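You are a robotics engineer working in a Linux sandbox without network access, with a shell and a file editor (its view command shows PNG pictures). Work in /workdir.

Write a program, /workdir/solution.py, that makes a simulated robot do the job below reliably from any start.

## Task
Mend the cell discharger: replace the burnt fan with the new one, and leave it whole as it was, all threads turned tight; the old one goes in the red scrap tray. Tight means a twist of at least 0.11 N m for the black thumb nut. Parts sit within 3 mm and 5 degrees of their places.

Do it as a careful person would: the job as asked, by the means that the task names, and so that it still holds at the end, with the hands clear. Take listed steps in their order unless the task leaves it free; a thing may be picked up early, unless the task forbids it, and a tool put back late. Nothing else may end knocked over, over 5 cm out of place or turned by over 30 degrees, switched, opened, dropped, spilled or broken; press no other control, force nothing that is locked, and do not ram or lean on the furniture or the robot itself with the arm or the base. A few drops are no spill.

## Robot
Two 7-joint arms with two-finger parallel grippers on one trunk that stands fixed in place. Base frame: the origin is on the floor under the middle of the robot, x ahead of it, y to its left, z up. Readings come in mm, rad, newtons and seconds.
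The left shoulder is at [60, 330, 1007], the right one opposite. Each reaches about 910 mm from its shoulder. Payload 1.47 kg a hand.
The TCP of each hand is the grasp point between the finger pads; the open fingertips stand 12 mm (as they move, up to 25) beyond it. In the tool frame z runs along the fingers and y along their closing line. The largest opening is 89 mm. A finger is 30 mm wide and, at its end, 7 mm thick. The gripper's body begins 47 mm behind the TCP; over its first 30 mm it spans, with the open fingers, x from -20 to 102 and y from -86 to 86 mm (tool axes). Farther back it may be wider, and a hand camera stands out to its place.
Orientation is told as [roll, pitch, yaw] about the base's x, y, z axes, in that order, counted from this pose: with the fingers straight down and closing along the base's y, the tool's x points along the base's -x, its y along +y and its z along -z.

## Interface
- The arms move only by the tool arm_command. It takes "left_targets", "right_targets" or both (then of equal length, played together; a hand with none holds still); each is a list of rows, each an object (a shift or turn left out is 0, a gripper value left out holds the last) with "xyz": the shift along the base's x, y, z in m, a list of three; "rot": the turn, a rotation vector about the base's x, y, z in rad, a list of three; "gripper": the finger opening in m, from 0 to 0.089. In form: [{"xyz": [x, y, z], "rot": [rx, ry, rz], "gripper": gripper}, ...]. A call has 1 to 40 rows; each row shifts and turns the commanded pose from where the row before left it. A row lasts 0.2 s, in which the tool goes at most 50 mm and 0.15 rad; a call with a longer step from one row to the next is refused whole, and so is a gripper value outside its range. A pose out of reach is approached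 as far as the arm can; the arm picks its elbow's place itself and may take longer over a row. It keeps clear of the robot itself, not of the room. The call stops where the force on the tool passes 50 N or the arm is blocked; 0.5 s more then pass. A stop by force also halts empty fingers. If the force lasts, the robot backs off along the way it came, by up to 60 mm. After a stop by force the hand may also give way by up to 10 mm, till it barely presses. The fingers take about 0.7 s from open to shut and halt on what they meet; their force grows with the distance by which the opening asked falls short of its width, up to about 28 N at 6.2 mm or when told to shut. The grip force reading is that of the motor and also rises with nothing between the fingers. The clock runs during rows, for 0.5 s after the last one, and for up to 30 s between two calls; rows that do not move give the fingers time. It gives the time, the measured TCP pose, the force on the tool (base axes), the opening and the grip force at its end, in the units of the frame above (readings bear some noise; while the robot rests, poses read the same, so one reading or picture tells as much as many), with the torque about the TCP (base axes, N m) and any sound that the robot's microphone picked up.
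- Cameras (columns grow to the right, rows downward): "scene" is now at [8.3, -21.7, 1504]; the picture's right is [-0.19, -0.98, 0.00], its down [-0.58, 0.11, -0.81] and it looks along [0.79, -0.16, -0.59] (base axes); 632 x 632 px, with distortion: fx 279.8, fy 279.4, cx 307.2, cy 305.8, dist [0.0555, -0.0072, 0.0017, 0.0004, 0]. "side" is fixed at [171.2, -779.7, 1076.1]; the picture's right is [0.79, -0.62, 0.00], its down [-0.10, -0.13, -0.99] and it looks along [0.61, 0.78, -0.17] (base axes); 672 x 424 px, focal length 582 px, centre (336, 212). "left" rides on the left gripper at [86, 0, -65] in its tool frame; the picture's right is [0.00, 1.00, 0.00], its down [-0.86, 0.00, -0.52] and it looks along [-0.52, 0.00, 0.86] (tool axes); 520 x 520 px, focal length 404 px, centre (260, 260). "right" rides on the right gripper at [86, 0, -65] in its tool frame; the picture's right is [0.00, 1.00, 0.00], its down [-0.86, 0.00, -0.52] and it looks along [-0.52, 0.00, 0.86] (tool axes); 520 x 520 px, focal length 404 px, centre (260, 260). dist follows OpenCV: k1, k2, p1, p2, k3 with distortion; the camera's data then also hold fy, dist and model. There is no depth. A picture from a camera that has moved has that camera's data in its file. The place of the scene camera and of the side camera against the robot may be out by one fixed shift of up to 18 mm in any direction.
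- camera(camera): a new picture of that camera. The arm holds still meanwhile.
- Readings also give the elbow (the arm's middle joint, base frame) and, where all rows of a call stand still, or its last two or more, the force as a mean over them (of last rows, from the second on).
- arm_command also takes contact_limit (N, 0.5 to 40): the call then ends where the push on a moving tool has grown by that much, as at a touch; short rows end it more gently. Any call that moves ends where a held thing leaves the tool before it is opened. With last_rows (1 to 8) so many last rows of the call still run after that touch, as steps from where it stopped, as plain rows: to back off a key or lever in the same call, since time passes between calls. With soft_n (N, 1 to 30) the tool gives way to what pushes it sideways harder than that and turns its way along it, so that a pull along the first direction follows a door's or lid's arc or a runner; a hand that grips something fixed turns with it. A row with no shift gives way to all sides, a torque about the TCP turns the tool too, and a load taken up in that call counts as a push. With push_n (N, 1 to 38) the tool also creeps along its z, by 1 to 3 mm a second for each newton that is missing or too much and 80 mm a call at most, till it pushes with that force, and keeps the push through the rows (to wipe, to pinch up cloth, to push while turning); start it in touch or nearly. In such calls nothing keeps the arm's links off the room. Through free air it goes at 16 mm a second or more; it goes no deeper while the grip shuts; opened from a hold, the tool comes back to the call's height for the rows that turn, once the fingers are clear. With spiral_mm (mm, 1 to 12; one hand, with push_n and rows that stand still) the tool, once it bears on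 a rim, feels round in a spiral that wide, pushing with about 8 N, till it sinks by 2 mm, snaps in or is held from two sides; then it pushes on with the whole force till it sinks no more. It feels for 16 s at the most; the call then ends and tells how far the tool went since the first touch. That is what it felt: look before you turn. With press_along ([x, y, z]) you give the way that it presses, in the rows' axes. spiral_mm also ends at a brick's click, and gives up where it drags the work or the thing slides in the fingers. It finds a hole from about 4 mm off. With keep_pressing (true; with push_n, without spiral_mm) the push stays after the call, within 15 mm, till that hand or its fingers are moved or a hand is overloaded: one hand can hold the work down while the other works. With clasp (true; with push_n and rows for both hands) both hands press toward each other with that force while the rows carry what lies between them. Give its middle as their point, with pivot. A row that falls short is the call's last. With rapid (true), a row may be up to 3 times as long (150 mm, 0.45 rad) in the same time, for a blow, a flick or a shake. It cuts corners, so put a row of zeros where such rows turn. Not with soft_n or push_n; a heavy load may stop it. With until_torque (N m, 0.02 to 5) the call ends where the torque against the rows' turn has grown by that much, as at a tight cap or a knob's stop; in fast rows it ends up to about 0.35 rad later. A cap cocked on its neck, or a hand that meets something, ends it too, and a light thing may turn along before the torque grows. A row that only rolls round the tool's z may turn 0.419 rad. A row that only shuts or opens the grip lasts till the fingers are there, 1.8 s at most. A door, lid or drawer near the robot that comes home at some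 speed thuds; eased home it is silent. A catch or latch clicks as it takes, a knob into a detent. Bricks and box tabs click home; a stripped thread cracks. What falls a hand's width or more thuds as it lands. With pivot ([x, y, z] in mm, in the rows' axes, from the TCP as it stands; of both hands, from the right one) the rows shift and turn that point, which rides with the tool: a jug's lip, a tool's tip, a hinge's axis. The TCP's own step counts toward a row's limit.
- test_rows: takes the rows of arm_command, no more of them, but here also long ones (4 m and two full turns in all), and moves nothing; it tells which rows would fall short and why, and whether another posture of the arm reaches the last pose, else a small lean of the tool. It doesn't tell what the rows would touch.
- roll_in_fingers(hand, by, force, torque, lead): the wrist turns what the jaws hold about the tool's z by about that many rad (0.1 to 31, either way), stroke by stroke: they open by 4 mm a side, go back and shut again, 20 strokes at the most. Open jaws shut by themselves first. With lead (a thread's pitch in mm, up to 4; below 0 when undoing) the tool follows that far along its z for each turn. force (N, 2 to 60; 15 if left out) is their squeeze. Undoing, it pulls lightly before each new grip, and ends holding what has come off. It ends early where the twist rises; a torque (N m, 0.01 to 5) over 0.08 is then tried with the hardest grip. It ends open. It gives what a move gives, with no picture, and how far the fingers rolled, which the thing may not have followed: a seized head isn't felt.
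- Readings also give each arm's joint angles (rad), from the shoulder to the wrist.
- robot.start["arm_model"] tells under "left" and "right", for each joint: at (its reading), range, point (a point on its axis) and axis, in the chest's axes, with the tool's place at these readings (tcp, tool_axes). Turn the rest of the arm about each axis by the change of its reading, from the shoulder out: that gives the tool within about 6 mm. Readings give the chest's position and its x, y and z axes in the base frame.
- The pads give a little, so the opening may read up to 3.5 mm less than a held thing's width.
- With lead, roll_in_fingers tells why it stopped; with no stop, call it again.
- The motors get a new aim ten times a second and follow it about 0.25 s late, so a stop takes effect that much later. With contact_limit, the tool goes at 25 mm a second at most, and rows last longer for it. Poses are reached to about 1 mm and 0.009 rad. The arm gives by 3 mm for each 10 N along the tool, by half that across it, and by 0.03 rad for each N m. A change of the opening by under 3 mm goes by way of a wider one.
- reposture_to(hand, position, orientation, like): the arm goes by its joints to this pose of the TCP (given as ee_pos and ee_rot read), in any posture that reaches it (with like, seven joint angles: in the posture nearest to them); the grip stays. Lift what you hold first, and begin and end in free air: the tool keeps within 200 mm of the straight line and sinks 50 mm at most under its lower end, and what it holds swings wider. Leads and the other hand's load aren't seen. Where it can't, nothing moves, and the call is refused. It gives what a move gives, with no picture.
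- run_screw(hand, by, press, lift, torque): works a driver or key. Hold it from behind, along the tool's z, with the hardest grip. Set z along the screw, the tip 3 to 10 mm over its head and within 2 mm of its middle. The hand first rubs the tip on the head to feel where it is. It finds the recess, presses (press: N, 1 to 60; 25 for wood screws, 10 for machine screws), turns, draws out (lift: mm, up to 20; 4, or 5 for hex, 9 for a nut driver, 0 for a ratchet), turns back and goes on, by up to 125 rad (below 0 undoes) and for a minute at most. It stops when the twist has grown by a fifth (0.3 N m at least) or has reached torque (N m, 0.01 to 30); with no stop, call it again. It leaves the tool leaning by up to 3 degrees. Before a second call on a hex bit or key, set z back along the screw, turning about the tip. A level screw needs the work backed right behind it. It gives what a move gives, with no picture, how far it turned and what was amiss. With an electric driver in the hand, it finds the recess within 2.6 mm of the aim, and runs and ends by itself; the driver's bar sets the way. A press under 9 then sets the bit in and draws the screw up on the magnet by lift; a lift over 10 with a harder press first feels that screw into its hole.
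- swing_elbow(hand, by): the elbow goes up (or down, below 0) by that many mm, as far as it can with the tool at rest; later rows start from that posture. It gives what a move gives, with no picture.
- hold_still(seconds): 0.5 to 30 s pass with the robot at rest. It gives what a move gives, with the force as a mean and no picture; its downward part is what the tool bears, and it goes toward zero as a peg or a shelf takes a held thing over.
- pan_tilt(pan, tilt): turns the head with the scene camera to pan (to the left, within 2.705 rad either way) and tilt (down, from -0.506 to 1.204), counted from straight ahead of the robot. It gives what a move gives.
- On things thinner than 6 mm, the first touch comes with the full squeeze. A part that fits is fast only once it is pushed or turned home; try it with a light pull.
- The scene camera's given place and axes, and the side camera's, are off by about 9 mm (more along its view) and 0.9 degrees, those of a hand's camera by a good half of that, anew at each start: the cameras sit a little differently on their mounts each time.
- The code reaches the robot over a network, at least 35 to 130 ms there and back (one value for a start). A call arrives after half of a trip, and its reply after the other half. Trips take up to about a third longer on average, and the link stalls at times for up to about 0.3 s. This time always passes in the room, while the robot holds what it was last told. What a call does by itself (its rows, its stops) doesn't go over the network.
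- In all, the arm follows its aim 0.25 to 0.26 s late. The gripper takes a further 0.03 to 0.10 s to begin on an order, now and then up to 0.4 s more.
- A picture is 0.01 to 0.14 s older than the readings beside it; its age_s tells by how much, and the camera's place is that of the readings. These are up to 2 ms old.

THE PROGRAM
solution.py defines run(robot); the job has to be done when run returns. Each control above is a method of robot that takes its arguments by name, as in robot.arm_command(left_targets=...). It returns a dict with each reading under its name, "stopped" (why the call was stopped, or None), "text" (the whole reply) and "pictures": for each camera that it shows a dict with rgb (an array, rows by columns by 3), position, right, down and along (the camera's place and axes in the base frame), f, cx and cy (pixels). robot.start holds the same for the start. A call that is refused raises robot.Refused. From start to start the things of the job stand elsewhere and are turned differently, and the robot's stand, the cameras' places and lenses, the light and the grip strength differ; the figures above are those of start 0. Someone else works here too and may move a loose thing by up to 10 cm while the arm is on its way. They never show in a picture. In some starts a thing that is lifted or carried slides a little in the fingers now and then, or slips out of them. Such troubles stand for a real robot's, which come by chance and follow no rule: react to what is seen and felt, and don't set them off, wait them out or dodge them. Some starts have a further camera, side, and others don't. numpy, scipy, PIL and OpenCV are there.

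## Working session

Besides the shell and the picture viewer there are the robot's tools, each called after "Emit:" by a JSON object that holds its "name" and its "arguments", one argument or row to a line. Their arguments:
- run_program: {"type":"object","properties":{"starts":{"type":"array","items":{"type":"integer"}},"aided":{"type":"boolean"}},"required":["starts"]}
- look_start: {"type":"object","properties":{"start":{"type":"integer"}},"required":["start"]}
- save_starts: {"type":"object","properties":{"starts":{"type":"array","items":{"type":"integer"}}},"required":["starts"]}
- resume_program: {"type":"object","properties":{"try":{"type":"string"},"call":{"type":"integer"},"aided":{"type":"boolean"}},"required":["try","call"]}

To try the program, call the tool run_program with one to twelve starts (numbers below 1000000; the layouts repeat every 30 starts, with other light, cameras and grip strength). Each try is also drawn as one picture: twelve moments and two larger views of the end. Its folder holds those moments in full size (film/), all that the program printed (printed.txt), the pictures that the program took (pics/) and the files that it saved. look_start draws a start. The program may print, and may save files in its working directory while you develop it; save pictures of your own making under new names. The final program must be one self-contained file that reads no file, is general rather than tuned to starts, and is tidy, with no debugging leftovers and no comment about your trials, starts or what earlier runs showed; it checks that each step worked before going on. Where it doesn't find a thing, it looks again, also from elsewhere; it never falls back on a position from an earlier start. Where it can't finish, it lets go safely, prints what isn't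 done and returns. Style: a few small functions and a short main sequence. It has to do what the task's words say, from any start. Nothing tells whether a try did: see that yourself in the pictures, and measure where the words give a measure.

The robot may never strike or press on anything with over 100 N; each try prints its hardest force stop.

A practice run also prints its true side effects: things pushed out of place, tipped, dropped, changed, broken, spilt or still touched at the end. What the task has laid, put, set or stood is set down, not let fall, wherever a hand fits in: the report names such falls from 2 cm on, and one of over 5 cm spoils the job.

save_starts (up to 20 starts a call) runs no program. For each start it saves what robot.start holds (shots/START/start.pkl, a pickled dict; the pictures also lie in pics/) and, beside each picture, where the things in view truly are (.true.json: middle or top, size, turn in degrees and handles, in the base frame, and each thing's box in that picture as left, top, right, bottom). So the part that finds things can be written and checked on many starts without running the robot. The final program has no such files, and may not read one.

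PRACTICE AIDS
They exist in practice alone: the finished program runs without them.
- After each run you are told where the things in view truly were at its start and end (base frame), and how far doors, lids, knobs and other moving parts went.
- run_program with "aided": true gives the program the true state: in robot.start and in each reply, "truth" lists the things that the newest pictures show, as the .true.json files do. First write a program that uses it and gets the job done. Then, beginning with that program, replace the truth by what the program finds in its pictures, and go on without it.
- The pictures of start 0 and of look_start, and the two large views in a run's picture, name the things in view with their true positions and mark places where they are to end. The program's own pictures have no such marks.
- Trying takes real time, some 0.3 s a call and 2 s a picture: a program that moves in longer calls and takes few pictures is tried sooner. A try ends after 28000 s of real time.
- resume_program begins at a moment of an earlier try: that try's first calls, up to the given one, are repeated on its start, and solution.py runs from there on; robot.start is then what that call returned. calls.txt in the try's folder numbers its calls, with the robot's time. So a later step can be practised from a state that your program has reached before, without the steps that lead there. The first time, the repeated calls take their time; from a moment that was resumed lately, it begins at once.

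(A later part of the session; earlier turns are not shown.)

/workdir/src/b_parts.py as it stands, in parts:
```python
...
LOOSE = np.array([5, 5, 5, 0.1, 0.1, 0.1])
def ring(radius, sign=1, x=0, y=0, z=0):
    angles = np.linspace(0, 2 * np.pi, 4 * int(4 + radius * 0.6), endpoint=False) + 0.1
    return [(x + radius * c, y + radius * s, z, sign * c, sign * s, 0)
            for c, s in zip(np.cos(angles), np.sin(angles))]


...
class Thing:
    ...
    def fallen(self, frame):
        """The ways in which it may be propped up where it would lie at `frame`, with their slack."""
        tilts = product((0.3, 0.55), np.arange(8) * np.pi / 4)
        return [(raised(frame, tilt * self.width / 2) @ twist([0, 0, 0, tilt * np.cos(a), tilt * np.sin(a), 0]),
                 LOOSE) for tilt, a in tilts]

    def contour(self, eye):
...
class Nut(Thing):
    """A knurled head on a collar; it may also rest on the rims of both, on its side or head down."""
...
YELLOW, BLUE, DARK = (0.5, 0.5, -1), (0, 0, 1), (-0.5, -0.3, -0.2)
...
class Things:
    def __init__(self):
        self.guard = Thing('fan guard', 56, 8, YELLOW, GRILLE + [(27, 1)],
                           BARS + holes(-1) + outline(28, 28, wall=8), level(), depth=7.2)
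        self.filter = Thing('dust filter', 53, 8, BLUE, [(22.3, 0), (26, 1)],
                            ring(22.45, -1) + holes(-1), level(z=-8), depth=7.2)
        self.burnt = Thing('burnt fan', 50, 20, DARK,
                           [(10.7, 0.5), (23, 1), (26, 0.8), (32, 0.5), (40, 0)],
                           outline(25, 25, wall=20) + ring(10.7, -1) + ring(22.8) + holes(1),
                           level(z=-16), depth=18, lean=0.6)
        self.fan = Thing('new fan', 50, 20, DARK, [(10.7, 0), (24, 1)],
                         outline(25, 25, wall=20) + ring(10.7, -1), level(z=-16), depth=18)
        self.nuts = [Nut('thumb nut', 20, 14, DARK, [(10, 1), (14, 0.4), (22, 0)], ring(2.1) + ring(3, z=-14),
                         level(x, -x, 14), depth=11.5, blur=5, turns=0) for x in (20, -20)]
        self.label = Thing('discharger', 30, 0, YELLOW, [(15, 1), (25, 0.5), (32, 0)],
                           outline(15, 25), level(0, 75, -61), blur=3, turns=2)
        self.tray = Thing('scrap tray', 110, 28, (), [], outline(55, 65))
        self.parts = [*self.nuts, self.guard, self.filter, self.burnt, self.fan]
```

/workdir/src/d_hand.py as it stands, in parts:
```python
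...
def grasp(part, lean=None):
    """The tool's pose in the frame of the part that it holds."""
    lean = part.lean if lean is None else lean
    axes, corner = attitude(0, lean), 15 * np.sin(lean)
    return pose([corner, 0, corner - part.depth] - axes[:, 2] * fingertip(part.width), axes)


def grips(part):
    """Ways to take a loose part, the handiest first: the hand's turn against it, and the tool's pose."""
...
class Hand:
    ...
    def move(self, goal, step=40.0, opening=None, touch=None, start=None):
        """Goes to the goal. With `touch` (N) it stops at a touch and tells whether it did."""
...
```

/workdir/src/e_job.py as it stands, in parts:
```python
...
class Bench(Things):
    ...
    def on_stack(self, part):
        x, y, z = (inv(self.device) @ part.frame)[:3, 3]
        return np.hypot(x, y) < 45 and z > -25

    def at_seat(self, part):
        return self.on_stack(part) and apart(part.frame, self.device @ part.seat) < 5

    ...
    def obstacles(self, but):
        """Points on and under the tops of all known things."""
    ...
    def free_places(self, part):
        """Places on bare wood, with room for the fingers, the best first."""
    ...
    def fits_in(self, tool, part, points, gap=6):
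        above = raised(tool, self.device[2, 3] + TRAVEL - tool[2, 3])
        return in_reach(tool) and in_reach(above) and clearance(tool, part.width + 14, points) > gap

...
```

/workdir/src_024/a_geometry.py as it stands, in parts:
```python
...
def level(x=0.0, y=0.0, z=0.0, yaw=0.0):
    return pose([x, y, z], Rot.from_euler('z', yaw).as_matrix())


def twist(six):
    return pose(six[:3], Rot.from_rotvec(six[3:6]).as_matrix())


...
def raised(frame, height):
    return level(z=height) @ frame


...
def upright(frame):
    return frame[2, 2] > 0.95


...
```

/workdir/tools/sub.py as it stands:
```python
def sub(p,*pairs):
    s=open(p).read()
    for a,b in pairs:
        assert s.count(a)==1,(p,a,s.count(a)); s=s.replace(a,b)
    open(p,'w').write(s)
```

```bash
cd /workdir && cat src/d_hand.py
```

```text
# ---------------------------------------------------------------- the hand

SHOULDER = np.array([60.0, -330.0, 1007.0])
HOME, ALOFT = pose([560, -250, 1000], attitude(0)), pose([650, -250, 1250], attitude(0, 1.55))
POSTURE = [0.16, 0.1, 0, 1.8, 0, 1.25, 0.16]  # elbow up, and room in all joints
STILL = {'xyz': [0, 0, 0]}
STANCES = [(0, 0), (0, 7), (0, -7), (0.3, 0), (0.55, 0), (0.8, 0)]  # a grip's lean and forward shift
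RIGHTING = [((0, 8), 0), ((0.8, 0), np.pi), ((0.3, 3), 0), ((0.55, 0), np.pi), ((0, 0), np.pi)]


def bearing(frame):
    return np.arctan2(*(frame[:2, 3] - SHOULDER[:2])[::-1])


def tilt_and_heading(frame):
    """Splits tool axes into a turn about the vertical and a tilt (rotation vector) after it."""
    axis = np.cross([0, 0, -1], frame[:3, 2])
    tilt = axis * np.arctan2(norm(axis), -frame[2, 2]) / max(norm(axis), 1e-9)
    return tilt, yaw_of(Rot.from_rotvec(-tilt).as_matrix() @ frame[:3, :3])


def fingertip(opening):
    """How far the fingertips stand beyond the TCP."""
    return np.sqrt(55 ** 2 - (opening / 2 - 9.5) ** 2) - 30


def grasp(part, lean=None):
    """The tool's pose in the frame of the part that it holds."""
    lean = part.lean if lean is None else lean
    axes, corner = attitude(0, lean), 15 * np.sin(lean)
    return pose([corner, 0, corner - part.depth] - axes[:, 2] * fingertip(part.width), axes)


def grips(part):
    """Ways to take a loose part, the handiest first: the hand's turn against it, and the tool's pose."""
    turns = np.radians([0, 90, -90, 180] if part.turns else [0, 30, -30, 60, -60, 90, -90, 135, -135])
    stand, ways = part.frame, list(product([(part.lean, 0)] + STANCES, turns))
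    if not (part.turns or upright(stand)):
        stand, ways = part.standing(), RIGHTING + ways
    ways = [(turn, stand @ level(yaw=turn) @ level(ahead) @ grasp(part, lean))
            for (lean, ahead), turn in ways]
    return sorted(ways, key=lambda way: int(abs(way[1][2, 1]) / 0.15))  # level fingers first


def in_reach(tool):
    wrist = carried(tool, [0, 0, -230])
    turn = wrap(bearing(pose(wrist)) - tilt_and_heading(tool)[1])
    return norm(wrist - SHOULDER) < 712 and abs(turn) < 2.7


def clearance(tool, opening, points):
    """The gap between the points and the hand, whose shape is taken as a few boxes."""
    side = opening / 2
    boxes = np.array([[-16, 16, side + 11, -10, 24], [-17, 17, side + 32, -47, -10],
                      [-25, 25, 88, -100, -45], [0, 104, 40, -100, -45],
                      [-50, 50, 50, -190, -77], [-120, 120, 120, -320, -190]])
    x, y, z = carried(inv(tool), points).T[..., None]
    back, front, wide, top, bottom = boxes.T
    return np.max([back - x, x - front, abs(y) - wide, top - z, z - bottom], axis=0).min()


class Hand:
    def __init__(self, robot):
        self.robot, self.reply, self.skew = robot, robot.start, np.eye(4)
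        self.held = None  # the part in the fingers
        self.hold = None  # its frame in the tool's

    def reading(self, name):
        return np.array(self.reply['right_' + name])

    @property
    def tool(self):
        turn = Rot.from_euler('xyz', self.reading('ee_rot')).as_matrix()
        return pose(self.reading('ee_pos'), turn @ attitude(np.pi))

    def above(self, goal):
        return self.tool[2, 3] - goal[2, 3]

    def look(self):
        return View(self.robot.camera(camera='right')['pictures']['right'], self.skew)

    def call(self, control, **arguments):
        """Runs a control, keeps track of the held part and tells why the call stopped."""
        try:
            self.reply = getattr(self.robot, control)(**arguments)
        except self.robot.Refused as refusal:
            raise Unreachable(f'the robot refused: {refusal}') from None
        part = self.held
        if part:
            part.frame = self.tool @ self.hold
            if self.reading('opening') < part.narrowest - 8:
                self.held, part.frame = None, raised(part.frame, -200)
                raise Trouble(f'the {part.name} left the fingers')
        return self.reply['stopped']

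    def rows(self, start, goal, step):
        """Rows along a straight line; the wrist turns the way in which its last joint has room."""
        (tilt, heading), (goal_tilt, goal_heading) = map(tilt_and_heading, (start, goal))
        shift, tip, turn = goal[:3, 3] - start[:3, 3], goal_tilt - tilt, wrap(goal_heading - heading)
        if abs(turn) > 0.2:
            joint = self.reading('joint angles')[6] + bearing(goal) - bearing(start)
            turn = joint - wrap(joint - turn)
        tip, turn = tip * (norm(tip) > 0.012), turn * (abs(turn) > 0.005)
        count = int(max(norm(shift) / step, (abs(turn) + norm(tip)) / 0.14)) + 1
        stages = [Rot.from_rotvec(tilt + tip * share) * Rot.from_euler('z', turn * share)
                  for share in np.linspace(0, 1, count + 1)]
        return [{'xyz': (shift / count / 1000).tolist(), 'rot': (b * a.inv()).as_rotvec().tolist()}
                for a, b in zip(stages, stages[1:])]

    def move(self, goal, step=40.0, opening=None, touch=None, start=None):
        """Goes to the goal. With `touch` (N) it stops at a touch and tells whether it did."""
        step = min(step, 20) if self.held else step
        rows = self.rows(self.tool if start is None else start, goal, step) + [STILL] * 2
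        if opening:
            rows[0]['gripper'] = opening / 1000
        limit = {'contact_limit': touch} if touch else {}
        for first in range(0, len(rows), 40):
            stopped = self.call('arm_command', right_targets=rows[first:first + 40], **limit)
            if stopped and touch:
                return True
            if stopped:
                raise Trouble(f'the arm stopped: {stopped}')
        if norm(self.tool[:3, 3] - goal[:3, 3]) > 15:
            raise Unreachable('the arm fell short')
        return False

    def approach(self, goal, **how):
        if self.move(goal, touch=10, **how):
            raise Trouble('something is in the way of the hand')

    def settle(self, goal, within=0.5):
        """Closes in on a near goal; the camera's pose reads more finely than the tool's."""
        for _ in range(5):
            now = self.look().tool
            miss = goal[:3, 3] - now[:3, 3]
            if norm(miss * [1, 1, 0.7]) < within:
                return
            self.approach(pose(now[:3, 3] + 0.8 * miss, goal[:3, :3]), step=3, start=now)

    def rise(self, height):
        if self.tool[2, 3] < height - 20:
            self.move(raised(self.tool, height - self.tool[2, 3]))

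    def travel(self, goal, height, opening=None):
        """Up to the height, across, and down to the goal; a steep lean may flip the wrist in rows."""
        if max(self.tool[2, 2], goal[2, 2]) > -np.cos(0.7):
            with suppress(Unreachable):
                self.rise(height + 50)
                self.swing(raised(goal, max(height + 50 - goal[2, 3], 0)))
        self.rise(height)
        self.move(raised(goal, max(height - goal[2, 3], 0)), opening=opening)
        if goal[2, 3] < height - 1:
            self.approach(goal, step=5)

    def open(self, opening):
        self.held = None
        self.call('arm_command', right_targets=[{'gripper': opening / 1000}])

    def shut_on(self, part):
        self.call('arm_command', right_targets=[{'gripper': 0.0}])
        if not part.narrowest - 4.5 < self.reading('opening') < part.width + 2.5:
            self.open(part.width + 14)
            raise Trouble(f'the fingers missed the {part.name}')

    def check_hold(self, view):
        """Measures again how the part sits in the fingers, in case it slid; False if it can't."""
        expected = view.tool @ self.hold
        frame = refit(view, self.held, [raised(expected, z) for z in (0, -4, -8)], SINKING)
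        if frame is not None and norm(frame - expected) > 0.5:
            self.hold = inv(view.tool) @ frame
        return frame is not None

    def roll(self, by, **limit):
        """Turns the nut between the fingers, and tells what stopped it."""
        lead = float(np.sign(by)) * PITCH
        return self.call('roll_in_fingers', hand='right', by=by, force=30, lead=lead, **limit) or ''

    def unscrew(self):
        return any('come off' in self.roll(-31) for _ in range(5))

    def tighten(self):
        """Runs the nut down till the twist rises, and till it also stands a harder twist."""
        return any(all('torque asked for' in self.roll(by, torque=torque)
                       for by, torque in ((31, 0.15), (0.8, 0.2))) for _ in range(6))

    def swing(self, goal):
        """Goes to a goal in free air by the joints."""
        turn = Rot.from_matrix(goal[:3, :3] @ attitude(np.pi).T).as_euler('xyz')
        self.call('reposture_to', hand='right', position=goal[:3, 3].tolist(),
                  orientation=turn.tolist(), like=POSTURE)

    def home(self):
        """To a place high over the near edge of the bench; a flipped wrist unwinds aloft."""
        try:
            self.swing(HOME)
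        except Unreachable:
            self.swing(ALOFT)
            self.swing(HOME)

    def clear_left_arm(self):
        way = np.array([330, 400, 1090]) - self.reply['left_ee_pos']
        count = int(norm(way) / 40) + 1
        self.call('arm_command', left_targets=[{'xyz': (way / count / 1000).tolist()}] * count)
```

```bash
cd /workdir && cat src/e_job.py; cat src/z_dev.py; cat tools/build.sh
```

```text
# ---------------------------------------------------------------- the bench

SURVEY = [pose([620, y, 1050], attitude(0, 0.54)) for y in (-160, 60, -380)]
MAP_HALF, MAP_STEP = 440, 2
OVER_STACK = pose([0, 0, 38], attitude(0))
TRAVEL = 52  # how high above the guard the hand moves about


class Bench(Things):
    """What is known of the bench, and the ways of looking for things on it."""

    def __init__(self, robot):
        super().__init__()
        self.hand, self.device = Hand(robot), level(680, -120, 848)
        self.floor = self.room = self.slope = None
        self.taken, self.barred = [], []  # places that turned out not to be free, grips that failed

    def go(self, goal, opening=None):
        """Takes the hand to the goal by a way that clears the stack."""
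        self.hand.travel(goal, self.device[2, 3] + TRAVEL, opening)

    def rest(self):
        self.hand.rise(self.device[2, 3] + TRAVEL)
        with suppress(Unreachable):
            self.go(HOME)
        self.hand.home()

    def look_from(self, goal):
        self.go(goal, None if self.hand.held else 88)
        return self.hand.look()

    def look_down_on(self, frame):
        """A picture straight down, with the place clear of the fingers if the arm reaches so far."""
        above = level(*frame[:2, 3], self.device[2, 3] + 70, bearing(frame))
        poses = (above @ pose([-back, 0, 0], attitude(0, 0.54)) for back in range(110, 900, 20))
        return self.look_from(next(filter(in_reach, poses)))

    def lying(self, thing, frame, on=BENCH):
        """The frame set level on the bench, or on something else."""
        return level(*frame[:2, 3], self.device[2, 3] + on + thing.height, yaw_of(frame))

    def on_stack(self, part):
        x, y, z = (inv(self.device) @ part.frame)[:3, 3]
        return np.hypot(x, y) < 45 and z > -25

    def at_seat(self, part):
        return self.on_stack(part) and apart(part.frame, self.device @ part.seat) < 5

    def map_bench(self, views):
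        """Notes the free room, and whatever stands behind the bare wood as a steep slope."""
        self.floor = level(*self.device[:2, 3], self.device[2, 3] + BENCH)
        wood = bare_wood(views, self.floor, MAP_HALF, MAP_STEP)
        self.room = cv2.distanceTransform(wood, cv2.DIST_L2, 5) * MAP_STEP
        steps = np.arange(-MAP_HALF, MAP_HALF + 1, MAP_STEP)
        far = maximum_filter1d(np.where(wood, steps[:, None], -MAP_HALF).max(0), 35)
        self.slope = carried(self.floor, [(x + rise / 1.4, y, rise) for x, y in zip(far[::5], steps[::5])
                                          for rise in range(0, 270, 15) if x > 60])

    def obstacles(self, but):
        """Points on and under the tops of all known things."""
        across = np.linspace(-1, 1, 9)
        tops = [(self.device, grid(55 * across, np.arange(-60, 111, 10), [BOX_TOP])),
                (self.device, grid(28 * across, 28 * across, [14])),
                (self.tray.frame, np.array(self.tray.edges)[:, :3])]
        tops += [(part.frame, grid(across, across, [0]) * part.width / 2)
                 for part in self.parts if part is not but and not self.on_stack(part)]
        points = np.vstack([carried(*top).reshape(-1, 3) for top in tops])
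        points = np.vstack([points - [0, 0, depth] for depth in range(0, 120, 12)])
        return np.vstack([self.slope, points[points[:, 2] > self.floor[2, 3] + 8]])

    def free_places(self, part):
        """Places on bare wood, with room for the fingers, the best first."""
        cells = np.argwhere(self.room[::5, ::5] > 20) * 5
        places = carried(self.floor, np.c_[cells * MAP_STEP - MAP_HALF, np.zeros(len(cells))])
        need = 22 + 0.42 * part.width
        margins = [self.room[tuple(cells.T)] - need - 5, 690 - norm((places - SHOULDER)[:, :2], axis=1)]
        margins += [norm(places[:, :2] - other.frame[:2, 3], axis=1) - need - 0.8 * other.width
                    for other in self.parts if other is not part and not self.on_stack(other)]
        margins += [norm(places[:, :2] - place[:2, 3], axis=1) - 2 * need for place in self.taken]
        score = np.min(margins, axis=0).clip(max=12) - 0.04 * norm(places - self.floor[:3, 3], axis=1)
        return [level(*places[k]) for k in np.argsort(-score)[:300] if score[k] > -25]

    def fits_in(self, tool, part, points, gap=6):
        above = raised(tool, self.device[2, 3] + TRAVEL - tool[2, 3])
        return in_reach(tool) and in_reach(above) and clearance(tool, part.width + 14, points) > gap

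    def may_be(self, part, frame, view):
        """Whether a sighting can be the part: something bears it, and it is not another part."""
        x, y, z = (inv(self.device) @ frame)[:3, 3]
        sight = unit(frame[:3, 3] - view.camera[:3, 3])
        for other in self.parts:
            if other is not part and other.frame is not None:
                gap = (other.frame - frame)[:3, 3]
                twin = other.width == part.width and norm(np.cross(sight, gap)) < 0.8 * part.width
                if twin or norm(gap / [15, 15, 6]) < 1:
                    return False
        on_box = z < BOX_TOP + 30 and abs(x) < 60 and abs(y - 25) < 90
        return z < BENCH + 30 or on_box or np.hypot(x, y) < 45

    def search(self, thing, heights):
        """Looks where the thing was last, then all over the bench, and closely at what may be it."""
        finder = tray_sightings if thing is self.tray else sightings
        yaw = 0 if thing.frame is None else yaw_of(thing.frame)

        def seen(view, around, radius):
            around = level(*around[:3, 3], yaw)
            return [(frame, share) for on in heights
                    for frame, share in finder(view, thing, self.lying(thing, around, on), radius)
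                    if thing not in self.parts or self.may_be(thing, frame, view)]

        def places():
            yield thing.frame, 130
            for goal in SURVEY + [goal @ level(-40, 70, yaw=0.5) for goal in SURVEY]:
                view = self.look_from(goal)
                yield best(seen(view, view.camera, 260), 0.4), 25

        found = []
        for place, radius in places():
            if place is not None:
                view = self.look_down_on(place)
                found += [(read_fan(view, frame) if thing is self.fan else frame, share)
                          for frame, share in seen(view, place, radius)]
            if best(found, 0.6) is not None:
                break
        if best(found) is None:
            raise Trouble(f'the {thing.name} is not to be seen')
        thing.frame = best(found)

    def over_stack(self):
        """Brings the hand over the stack, takes the device's place from its label anew."""
        riders = [(part, inv(self.device) @ part.frame) for part in self.parts
                  if part is not self.hand.held and self.on_stack(part)]
        for _ in range(3):
            view = self.look_from(self.device @ OVER_STACK)
            self.label.frame = self.device @ self.label.seat
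            frame = best([fit(view, self.label, self.label.frame, reach=6)], 0.65)
            if frame is None:
                self.search(self.label, [self.label.seat[2, 3]])
            else:
                self.label.frame = frame
            self.device = self.label.frame @ inv(self.label.seat)
            for part, place in riders:
                part.frame = self.device @ place
            if apart(view.tool, self.device) < 8:
                return view
        raise Trouble('the discharger does not stay put')

    def seated(self, part, within=1.5):
        """Whether a picture shows the part in its place on the device."""
        view = self.over_stack()
        seat = self.device @ part.seat
        frame = best([fit(view, part, seat)], 0.35)
        if frame is None or apart(frame, seat) > within:
            return False
        part.frame = seat if part in self.nuts else frame
        return True

    def find(self, part):
        if not (self.on_stack(part) and self.seated(part, 5)):
            self.search(part, [BENCH, BOX_TOP, part.seat[2, 3] - part.height, STUD_TOP])


# ---------------------------------------------------------------- the steps

def circle_guard(bench):
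    """Pictures of the guard from several sides, slants and offsets."""
    for turn, lean, roll, side in ((0, 0.5, 0, 45), (1.2, 0.15, 0, 0), (0.4, 0.2, -0.3, -30),
                                   (-0.4, 0.2, 0.3, 30), (-1.2, 0.15, 0, 0), (0, 0.1, 0, -40)):
        axes = attitude(turn, lean, roll)
        yield bench.look_from(bench.device @ pose(axes @ [0, side, -68], axes))


def rough_sightings(view, guard, around, radius):
    """Fits of the guard at several heights, since the camera is not yet calibrated."""
    return [found for height in (0, -6, 6, -12, 12)
            for found in sightings(view, guard, raised(around, height), radius, LOOSE)]


def survey(bench):
    """Finds the device, calibrates the camera on its guard, and maps the bench."""
    hand, guard = bench.hand, bench.guard
    hand.clear_left_arm()
    hand.home()
    views = [bench.look_from(goal) for goal in SURVEY]
    frame = best((found for view in views for found in rough_sightings(
        view, guard, level(*view.camera[:2, 3], bench.device[2, 3]), 200)), 0.45)
    if frame is None:
        raise Trouble('the discharger is not to be seen')
    bench.device = level(*frame[:2, 3], bench.device[2, 3], yaw_of(frame))
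    fits = [(view, best(rough_sightings(view, guard, bench.device, 30), 0.45))
            for view in [*circle_guard(bench), *views]]
    hand.skew, bench.device = calibrate(guard, [pair for pair in fits if pair[1] is not None])
    view = bench.look_from(bench.device @ OVER_STACK)
    device = best([fit(view, guard, bench.device)], 0.45)
    label = best([fit(view, bench.label, bench.device @ bench.label.seat)])
    if device is None or label is None:
        raise Trouble('the discharger is not where it was')
    bench.device, bench.label.seat = device, inv(device) @ label
    for part in (*bench.nuts, guard, bench.filter, bench.burnt):
        part.frame = device @ part.seat
    for view in views:
        view.camera = view.told @ hand.skew
    bench.map_bench(views)
    for thing, finder in ((bench.fan, sightings), (bench.tray, tray_sightings)):
        thing.frame = best(found for view in views for found in finder(
            view, thing, bench.lying(thing, view.camera), 260))
        if thing.frame is None:
            bench.search(thing, [BENCH])


def choose_grip(bench, part):
    """The handiest grip for which there is room, and which has not failed before."""
    if not part.turns and upright(part.frame):
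        part.frame = level(*part.frame[:3, 3], yaw_of(bench.device))
    if bench.on_stack(part) and upright(part.frame):
        return grasp(part)
    points, gaps = bench.obstacles(part), [-30] if bench.on_stack(part) else [6, 0, -5, -9, -14]
    for gap, (turn, tool) in product(gaps, grips(part)):
        camera = carried(tool, MOUNT[:3, 3])
        if all(norm(camera - old) > 5 for old in bench.barred) and bench.fits_in(tool, part, points, gap):
            bench.barred.append(camera)
            if not part.turns and upright(part.frame):
                part.frame = part.frame @ level(yaw=turn)
            return inv(part.frame) @ tool
    raise Trouble(f'the hand cannot get at the {part.name}')


def hover(bench, part):
    """Brings the open fingers over the part and aims anew from there; gives the grip."""
    for _ in range(3):
        grip, before = choose_grip(bench, part), part.frame
        bench.go(raised(before, part.depth + 12) @ grip, part.width + 14)
        if bench.at_seat(part):
            return grip
        view, stand = bench.hand.look(), before if part.turns else part.standing()
        frame = refit(view, part, [before], LYING, [(stand, LYING), *part.fallen(stand)])
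        if frame is None:
            break
        part.frame = frame
        if frame[:3, 2] @ before[:3, 2] > 0.96:
            return grip
    raise Trouble(f'the {part.name} is not as it was seen')


def close_in(hand, part, goal):
    """Lowers the open fingers around the part."""
    hand.settle(raised(goal, part.depth + 5), 1.5)
    if hand.move(goal, step=2.5, touch=4):
        short = hand.above(goal)
        if short > 0.4 * part.depth:
            raise Trouble(f'something is in the way of the fingers at the {part.name}')
        goal = raised(goal, short + 0.5)
    hand.settle(goal, 0.7)


def make_room(bench, part):
    """Moves a loose neighbour away from a part on which several grips have failed."""
    bench.barred.clear()
    near = [other for other in bench.parts if other is not part and not bench.on_stack(other)
            and apart(other.frame, part.frame) < 15 + (other.width + part.width) / 2]
    if near:
        take_off(bench, near[0])


def pick_up(bench, part):
    """Finds the part, grips or unscrews it, notes how it sits in the fingers and lifts it."""
    if len(bench.barred) > 2:
        make_room(bench, part)
    bench.find(part)
    hand, stacked, grip = bench.hand, bench.on_stack(part), hover(bench, part)
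    close_in(hand, part, part.frame @ grip)
    if part in bench.nuts and bench.at_seat(part):
        if not hand.unscrew():
            raise Trouble('the nut does not come off')
        hand.held, hand.hold = part, inv(grip)
    else:
        hand.shut_on(part)
        view = hand.look()
        frame = best([fit(view, part, part.frame, reach=4)], 0.3)
        hand.held, hand.hold = part, inv(view.tool) @ (part.frame if frame is None else frame)
    top = bench.device[2, 3] + STUD_TOP + 12 + part.height if stacked else part.frame[2, 3] + 10
    hand.move(raised(hand.tool, top - (hand.tool @ hand.hold)[2, 3]), step=2.5)
    bench.barred.clear()


def take(bench, part):
    """Gets the part squarely into the fingers, by way of a handier place if need be."""
    for _ in range(5):
        pick_up(bench, part)
        error = bench.hand.hold @ grasp(part)
        if Rot.from_matrix(error[:3, :3]).magnitude() < 0.2 and norm(error[:2, 3]) < 5:
            return
        park(bench, part)
    raise Trouble(f'the {part.name} cannot be gripped squarely')


def set_down(bench, part, place):
    """Lowers the held part till it stands, and lets go."""
    hand = bench.hand
    bench.taken.append(place)
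    bench.go(raised(place, 32) @ inv(hand.hold))
    early = 10 * len(bench.taken) + (0 if hand.check_hold(hand.look()) else 6)
    goal = place @ inv(hand.hold)
    stands = hand.move(raised(goal, 8), step=4, touch=4) or hand.move(raised(goal, -12), step=1.5, touch=3)
    if not stands or hand.above(goal) > early:
        raise Trouble(f'the {part.name} does not stand where it should')
    bench.taken.pop()
    hand.open(part.width + 10)
    hand.move(raised(hand.tool, 30), step=8)


def park(bench, part):
    """Sets the held part, as upright as the hand can, on a place where it can be gripped squarely."""
    hand, points = bench.hand, bench.obstacles(part)
    lean = wrap(np.arctan2(hand.hold[0, 2], -hand.hold[2, 2]) - 0.7) + 0.7
    axes = attitude(0, np.clip(lean, -0.1, 1.2)) @ hand.hold[:3, :3]
    headings = yaw_of(bench.device) + np.array([0, 0.6, -0.6, 1.2, -1.2])
    for gap, place, heading in product((12, 2), bench.free_places(part), headings):
        place = bench.lying(part, place @ level(yaw=heading))
        stand = place if part.turns else part.resting(place, axes)
        if all(bench.fits_in(tool, part, points, gap) for tool in (stand @ inv(hand.hold), place @ grasp(part))):
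            return set_down(bench, part, stand)
    raise Trouble(f'there is no room for the {part.name}')


def take_off(bench, part):
    pick_up(bench, part)
    park(bench, part)
    if part in bench.nuts:
        bench.rest()


def scrap(bench, part):
    """Lays the burnt fan in the tray; the leaning hand reaches farther."""
    hand, tray = bench.hand, bench.tray
    bench.search(tray, [BENCH])
    take(bench, part)
    points, middle = bench.obstacles(part), bench.lying(part, tray.frame, TRAY_FLOOR)[:3, 3]
    places = (level(*middle, bearing(tray.frame) + turn) @ twist([-back, 0, 24 * tilt, 0, -tilt, 0])
              for tilt, back, turn in product((0, 0.2, 0.4), (0, 15), (0, 0.3, -0.3, 0.6, -0.6)))
    place = next((place for place in places if bench.fits_in(place @ inv(hand.hold), part, points, -6)), None)
    if place is None:
        raise Trouble('the tray is out of reach')
    set_down(bench, part, place)
    bench.search(tray, [BENCH])
    bench.search(part, [TRAY_FLOOR])
    if apart(part.frame, tray.frame) > 45:
        raise Trouble('the burnt fan is not in the tray')


def slip_on(bench, part, short=0.0):
    """Lowers the held part over the studs, to `short` mm above its seat, and lets go."""
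    hand = bench.hand
    if not hand.check_hold(bench.over_stack()):
        raise Trouble(f'the {part.name} sits askew in the fingers')
    seat = raised(bench.device @ part.seat, short)
    over = raised(seat, STUD_TOP + 3 + part.height - part.seat[2, 3] - short)
    hand.move(over @ inv(hand.hold))
    hand.settle(over @ inv(hand.hold), 0.45)
    hand.move(raised(seat, -2) @ inv(hand.hold), step=1.5, touch=3)
    for feel in (True, False):
        if hand.check_hold(hand.look()) and -2.5 < hand.above(seat @ inv(hand.hold)) < 1.3:
            return hand.open(part.width + 12)
        if feel:
            hand.call('arm_command', right_targets=[STILL] * 5, push_n=8, spiral_mm=3)
    hand.move(raised(hand.tool, 8 - hand.above(over @ inv(hand.hold))), step=2.5)
    raise Trouble(f'the {part.name} does not go onto the studs')


def put_on(bench, part):
    take(bench, part)
    slip_on(bench, part)
    bench.hand.move(raised(bench.hand.tool, 30), step=8)
    if not bench.seated(part):
        raise Trouble(f'the {part.name} does not sit in its place')


def screw_on(bench, nut):
    hand = bench.hand
    take(bench, nut)
    slip_on(bench, nut, THREAD)
    hand.settle(bench.lying(nut, nut.frame, THREAD + 0.5) @ grasp(nut), 0.7)
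    tight = hand.tighten()
    hand.move(raised(hand.tool, 25), step=8)
    bench.rest()
    if not (bench.seated(nut) and tight):
        raise Trouble('the nut is not screwed down tight')


def persist(bench, step, *parts):
    """Runs a step; after trouble it begins anew, with an empty hand, from what it then finds."""
    for attempt in range(10):
        try:
            if attempt:
                bench.rest()
            if bench.hand.held:
                park(bench, bench.hand.held)
            step(bench, *parts)
            return True
        except Trouble as trouble:
            print(f'{step.__name__}: {trouble}')
    return False


def withdraw(bench):
    """Takes the hand away; a part without a place is first stood on whatever is below it."""
    hand = bench.hand
    if not persist(bench, Bench.rest) and hand.held:
        with suppress(Trouble):
            hand.move(raised(hand.tool, bench.floor[2, 3] - hand.held.frame[2, 3]), step=4, touch=4)
        hand.open(88)
        persist(bench, Bench.rest)


def run(robot):
    bench = Bench(robot)
    steps = [(survey,), *((take_off, part) for part in (*bench.nuts, bench.guard, bench.filter)),
             (scrap, bench.burnt), *((put_on, part) for part in (bench.fan, bench.filter, bench.guard)),
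             *((screw_on, nut) for nut in bench.nuts)]
    while steps and persist(bench, *steps[0]):
        steps.pop(0)
    withdraw(bench)
    for step, *parts in steps:
        print('Not done:', step.__name__, *(part.name for part in parts))


# ======== development logging
import re as _re, traceback as _tb, inspect as _ins, time as _time
np.set_printoptions(precision=2, suppress=True, linewidth=250)
def log(*a):
    with open('log.txt', 'a') as f: print(*a, file=f)
import warnings; warnings.simplefilter('ignore')
def _show(T): return None if T is None else np.r_[T[:3, 3], Rot.from_matrix(T[:3, :3]).as_euler('xyz', degrees=True)]
def _who(): return '>'.join([f.function for f in _ins.stack(0)[2:9] if f.function[0] not in '_<' and f.function not in ('persist', 'run', 'call', 'w')][:4][::-1])
_N = [0, 0]
_call0, _look0, _best0, _check0, _persist0, _run0, _over0, _above0 = Hand.call, Hand.look, best, Hand.check_hold, persist, run, Bench.over_stack, Hand.above
def _call(s, control, **kw):
    try: return _call0(s, control, **kw)
    finally:
        r = s.reply; _N[0] += 1
        ex = [_re.sub(r'the force on the tool changed.*', 'touch', l)[:220] for l in r['text'].split('\n') if not l.startswith(('left_', 'right_', 'chest', 'head', 'time_s', 'strokes', 'right joints', 'left joints'))]
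        log(f'#{_N[0]}', _who(), *[f'{a}={b}' for a, b in kw.items() if a in ('contact_limit', 'by', 'torque', 'push_n')], r['right_ee_pos'], r['right_ee_rot'], 'F', r['right_ft_force'], 'o', r['right_opening'], 'j', *[round(r['right_joint angles'][k], 1) for k in (2, 4, 6)], 't', r['time_s'], *ex)
def _look(s):
    v = _look0(s); _N[0] += 1; _N[1] += 1; log(f'#{_N[0]}', _who(), f'PIC{_N[1]}', v.tool[:3, 3]); return v
def best(fits, least=0.5):
    fits = list(fits); top = sorted(fits, key=lambda f: -f[1]); log('   FIT', _who(), *[f'{_show(f[0])} s{f[1]:.2f}' for f in top[:1]], [round(float(f[1]), 2) for f in top[1:4]]); return _best0(fits, least)
def _check(s, view):
    old = s.hold; r = _check0(s, view)
    if s.hold is not old: log('   SLID', s.held.name, _show(inv(old) @ s.hold))
    return r
def _above(s, goal):
    r = _above0(s, goal); log('   ABOVE', _who(), f'{r:.1f}'); return r
def _over(s):
    v = _over0(s); log('   DEVICE', _show(s.device)); return v
def persist(b, step, *a):
    log('==STEP', step.__name__, *[p.name for p in a])
    _D.update(bench=b, step=step.__name__, count=_D.get('count', 0))
    r = _persist0(b, step, *a)
    if step is survey and r:
        log('   SKEW', _show(b.hand.skew), 'label', _show(b.label.seat))
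        cv2.imwrite('room.png', np.uint8(np.clip(b.room * 3 + 60 * (b.room > 0), 0, 255))[::-1, ::-1])
        import pickle; pickle.dump(dict(skew=b.hand.skew, device=b.device, label=b.label.seat, room=b.room, slope=b.slope, floor=b.floor, fan=b.fan.frame, tray=b.tray.frame), open('state.pkl', 'wb'))
        if DEV == 'survey': raise KeyboardInterrupt
    return r
def _init(s, *a): log('!!TROUBLE', *a); Exception.__init__(s, *a)
Trouble.__init__ = _init
Hand.call, Hand.look, Hand.check_hold, Bench.over_stack, Hand.above = _call, _look, _check, _over, _above
def _drop(b, nut, lean, turn, height):
    take(b, nut); h = b.hand; points = b.obstacles(nut)
    for place in b.free_places(nut)[5:]:
        stand = nut.tipped(b.lying(nut, place @ level(yaw=bearing(place) + turn)), -lean); tool = raised(stand, height) @ inv(h.hold)
        if b.fits_in(tool, nut, points, 25): break
    b.go(tool); h.open(40); h.move(raised(h.tool, 60)); nut.frame = b.lying(nut, nut.frame)
    r = h.robot.camera(camera='scene'); log('DROPPED', lean, turn, height, [(t['centre'], t['tilt']) for t in r.get('truth', []) if 'nut' in t['name'] and t['centre'][2] < 850])
def _nutdrop(robot):
    b = Bench(robot); nut = b.nuts[0]; persist(b, survey)
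    for a in ((1.35, 0, 14), (0.3, 0, 50), (0.6, 0.3, 50), (0.9, -0.3, 40), (0, 0, 100), (0.4, 0, 100)):
        if not persist(b, lambda b, n: _drop(b, n, *a), nut): break
    persist(b, screw_on, nut); withdraw(b)
_travel0 = Hand.travel; _D = {}
def _travel(s, goal, height, opening=None):
    part, b = s.held, _D.get('bench')
    if DEV == 'drops' and part and b and _D.get((_D['step'], id(part))) is None and _D['count'] < 4:
        rng = _D.setdefault('rng', np.random.default_rng(int(abs(s.robot.start['right_ee_pos'][0]) * 10 + b.device[0, 3] * 10)))
        _D[_D['step'], id(part)] = 1
        if rng.random() < (0.45 if part.turns else 0.2):
            s.rise(height); a, z = s.tool, raised(goal, height - goal[2, 3])
            near, far = sorted((a, z), key=lambda f: apart(f, b.device)); d = rng.uniform(0, 120)
            at = near.copy(); at[:2, 3] += unit((far - near)[:2, 3]) * d
            s.move(at); s.open(part.width + 8); part.frame = raised(part.frame, -200); _D['count'] += 1; s.robot.hold_still(seconds=2)
            r = s.robot.camera(camera='scene')
            log('DROPPED', part.name, 'at %.0f' % d, 'device', b.device[:3, 3], [(t['centre'], t['tilt']) for t in r.get('truth', []) if t['name'].endswith(part.name)])
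            raise Trouble('dropped')
    return _travel0(s, goal, height, opening)
Hand.travel = _travel
def run(robot):
    try: (_nutdrop if DEV == 'nutdrop' else _run0)(robot)
    except KeyboardInterrupt: pass
    except Exception: log(_tb.format_exc()); print(_tb.format_exc()[-400:])
#!/bin/bash
cd /workdir
cat src/[a-e]_*.py > solution.py
if [ -n "$1" ]; then cat src/z_dev.py >> solution.py; echo "DEV = '$1'" >> solution.py; fi
python -c "import solution" && wc -l solution.py
```

```bash
cd /workdir && cat > /tmp/p.py <<'EOF'
import sys; sys.path.insert(0,'tools')
from sub import sub
sub('src/e_job.py',
("""    if bench.on_stack(part) and upright(part.frame):
        return grasp(part)
    points, gaps = bench.obstacles(part), [-30] if bench.on_stack(part) else [6, 0, -5, -9, -14]
    for gap, (turn, tool) in product(gaps, grips(part)):
""","""    if bench.at_seat(part) and upright(part.frame):
        return grasp(part)
    points, ways = bench.obstacles(part), grips(part)
    gaps = [-30] if bench.on_stack(part) else [6, 0, -5, -9, -14]
    for gap, (turn, tool) in [(0, ways[0]), *product(gaps, ways)]:
"""),
("product((12, 2), bench.free_places(part), headings)","product((12, 3), bench.free_places(part), headings)"),
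("""        except Trouble as trouble:
            print(f'{step.__name__}: {trouble}')""","""        except (Trouble, ValueError) as trouble:
            print(f'{step.__name__}: {trouble}')"""),
)
EOF
python /tmp/p.py && tools/build.sh full && cat tools/plan.py && time python tools/plan.py 024
```

```text
1093 solution.py
import sys,glob,pickle,json,time; sys.path.insert(0,'/workdir')
for f in sorted(glob.glob('/workdir/src/[a-e]_*.py')): exec(open(f).read())
np.set_printoptions(precision=0,suppress=True,linewidth=200)
def show(T): return np.r_[T[:3,3],Rot.from_matrix(T[:3,:3]).as_euler('xyz',degrees=True)]
class R: start={}
ims=[]
for d in sorted(glob.glob(f'runs/{sys.argv[1]}_start*'),key=lambda s:int(s.split('start')[1])):
    s=pickle.load(open(d+'/state.pkl','rb')); b=Bench(R); b.device,b.room,b.slope,b.floor=s['device'],s['room'],s['slope'],s['floor']; b.fan.frame,b.tray.frame=s['fan'],s['tray']
    for p in b.parts[:-1]: p.frame=b.device@p.seat
    im=cv2.cvtColor(np.uint8(np.clip(b.room*2+60*(b.room>0),0,200)),cv2.COLOR_GRAY2BGR)
    px=lambda p:tuple(int(v) for v in ((p[:2]-b.floor[:2,3]+MAP_HALF)/MAP_STEP)[::-1])
    def set_down(b,part,place):
        part.frame=place; cv2.circle(im,px(place[:3,3]),int(part.width*.3),{b.fan:(255,0,255),b.burnt:(255,0,0)}.get(part,(0,255,255)),2)
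        if part is b.burnt and apart(place,b.tray.frame)<30: out.append('tray pitch%d turn%d'%(show(place)[4],np.degrees(yaw_of(place)-bearing(b.tray.frame))))
    def pick_up(b,part):
        grip=choose_grip(b,part); b.barred.clear(); b.hand.hold=inv(grip)
        if norm(grip-grasp(part))>.01: out.append('%s lean%.2f turn%d'%(part.name[:3],norm(tilt_and_heading(grip)[0]),np.degrees(tilt_and_heading(grip)[1])))
    b.find=lambda p:None; b.search=lambda *a:None; b.rest=lambda:None; out=[]
    for p in b.slope[b.slope[:,2]<b.floor[2,3]+1]: cv2.circle(im,px(p),1,(0,0,255),-1)
    t=time.time()
    try:
        for p in b.parts[:4]: take_off(b,p)
        take_off(b,b.burnt); scrap(b,b.burnt)
        b.fan.frame=b.fan.frame@level(yaw=np.pi/2*(len(ims)%4))
        for p in (b.fan,b.filter,b.guard,*b.nuts): take(b,p); p.frame=b.device@p.seat
    except Trouble as t2: out.append(str(t2))
    print(d[5:],'%.1fs'%(time.time()-t),out)
    ims.append(im[::-1,::-1][40:380,60:420])
ims+=[0*ims[0]]*(-len(ims)%4)
cv2.imwrite('v/a.png',np.vstack([np.hstack(ims[k:k+4]) for k in range(0,len(ims),4)]))
024_start122 0.5s ['tray pitch0 turn0', 'new lean0.30 turn89']
024_start123 0.3s ['tray pitch0 turn0', 'new lean0.55 turn0']
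024_start125 0.1s ['tray pitch0 turn0']
024_start131 0.1s ['tray pitch0 turn0']
024_start134 0.2s ['tray pitch0 turn0', 'new lean0.30 turn89']
024_start135 0.1s ['tray pitch0 turn0']
024_start138 0.1s ['tray pitch0 turn0']
024_start140 0.1s ['tray pitch0 turn0', 'new lean0.30 turn180']
024_start141 0.1s ['tray pitch0 turn0']
024_start144 0.2s ['tray pitch0 turn0', 'new lean0.80 turn89']
024_start145 0.1s ['tray pitch0 turn0']
024_start147 0.1s ['tray pitch0 turn0', 'new lean0.00 turn90']
real	0m3.013s
user	0m3.015s
sys	0m0.144s
```

```bash
cd /workdir && awk 'length>105{print FILENAME": "FNR": "length}' src/[a-e]_*.py; python -m pyflakes solution.py 2>&1 | head; cat tools/stats.py | head -50
```

```text
src/b_parts.py: 49: 112
src/b_parts.py: 121: 110
src/e_job.py: 221: 106
src/e_job.py: 305: 107
src/e_job.py: 322: 113
src/e_job.py: 342: 110
python3.13: No module named pyflakes
import sys,glob,re,collections
import numpy as np
S=collections.defaultdict(list)
for d in sorted(glob.glob(f'/workdir/runs/{sys.argv[1]}_start*'),key=lambda s:int(s.split('start')[1])):
    step=''; out=[]
    for l in open(d+'/log.txt'):
        if l.startswith('==STEP'): step=l.split()[1][:6]+' '+l.split()[-1]
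        if m:=re.match(r'\s+FIT (\S+) \[.*?\] s(\S+)',l):
            who='>'.join(m.group(1).split('>')[-2:])
            if 'survey' not in m.group(1): S[who+' '+(step.split()[-1] if 'over_stack' not in who else '')].append(float(m.group(2)))
        if m:=re.match(r'\s+ABOVE (\S+) (\S+)',l): S['ABOVE '+m.group(1).split('>')[-1]+' '+step.split()[-1]].append(float(m.group(2)))
        if 'SLID' in l: out.append(step+' slid'+re.sub(r'\s+',' ',l[l.index('['):].strip()))
        if 'push_n' in l: out.append(step+' SPIRAL')
        if 'TROUBLE' in l: out.append(step+' !!'+l[10:].strip())
    print(d.split('start')[1],'; '.join(out)[:int(sys.argv[2]) if len(sys.argv)>2 else 600])
if len(sys.argv)>3:
  for k in sorted(S): v=np.array(S[k]); print('%-40s n%d'%(k,len(v)),np.round(np.percentile(v,[0,10,50,90,100]),2))
```

```bash
cd /workdir && cat > /tmp/p.py <<'EOF'
import sys; sys.path.insert(0,'tools')
from sub import sub
sub('src/b_parts.py',
("""        return [(raised(frame, tilt * self.width / 2) @ twist([0, 0, 0, tilt * np.cos(a), tilt * np.sin(a), 0]),
                 LOOSE) for tilt, a in tilts]
""","""        return [(frame @ twist(tilt * np.array([0, 0, self.width / 2, np.cos(a), np.sin(a), 0])), LOOSE)
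                for tilt, a in tilts]
"""),
("""        self.nuts = [Nut('thumb nut', 20, 14, DARK, [(10, 1), (14, 0.4), (22, 0)], ring(2.1) + ring(3, z=-14),
                         level(x, -x, 14), depth=11.5, blur=5, turns=0) for x in (20, -20)]
""","""        self.nuts = [Nut('thumb nut', 20, 14, DARK, [(10, 1), (14, 0.4), (22, 0)],
                         ring(2.1) + ring(3, z=-14), level(x, -x, 14), depth=11.5, blur=5, turns=0)
                     for x in (20, -20)]
"""))
sub('src/e_job.py',
("""        if all(norm(camera - old) > 5 for old in bench.barred) and bench.fits_in(tool, part, points, gap):
""","""        untried = all(norm(camera - old) > 5 for old in bench.barred)
        if untried and bench.fits_in(tool, part, points, gap):
"""),
("""    stands = hand.move(raised(goal, 8), step=4, touch=4) or hand.move(raised(goal, -12), step=1.5, touch=3)
""","""    stands = (hand.move(raised(goal, 8), step=4, touch=4)
              or hand.move(raised(goal, -12), step=1.5, touch=3))
"""),
("""        if all(bench.fits_in(tool, part, points, gap) for tool in (stand @ inv(hand.hold), place @ grasp(part))):
""","""        tools = stand @ inv(hand.hold), place @ grasp(part)
        if all(bench.fits_in(tool, part, points, gap) for tool in tools):
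"""),
("""    place = next((place for place in places if bench.fits_in(place @ inv(hand.hold), part, points, -6)), None)
""","""    place = next((at for at in places if bench.fits_in(at @ inv(hand.hold), part, points, -6)), None)
"""))
EOF
python /tmp/p.py; grep -n "fallen(" src/*.py; awk 'length>105{print FILENAME": "FNR": "length}' src/[a-e]_*.py
```

```text
src/b_parts.py:46:    def fallen(self, frame):
src/b_parts.py:92:    def fallen(self, frame):
src/c_vision.py:117:            yield from rivals(view, thing, thing.fallen(guess), share)
src/e_job.py:238:        frame = refit(view, part, [before], LYING, [(stand, LYING), *part.fallen(stand)])
```

```bash
cd /workdir && tools/build.sh full && rm -rf src_027 && cp -r src src_027
```

```text
1097 solution.py
```

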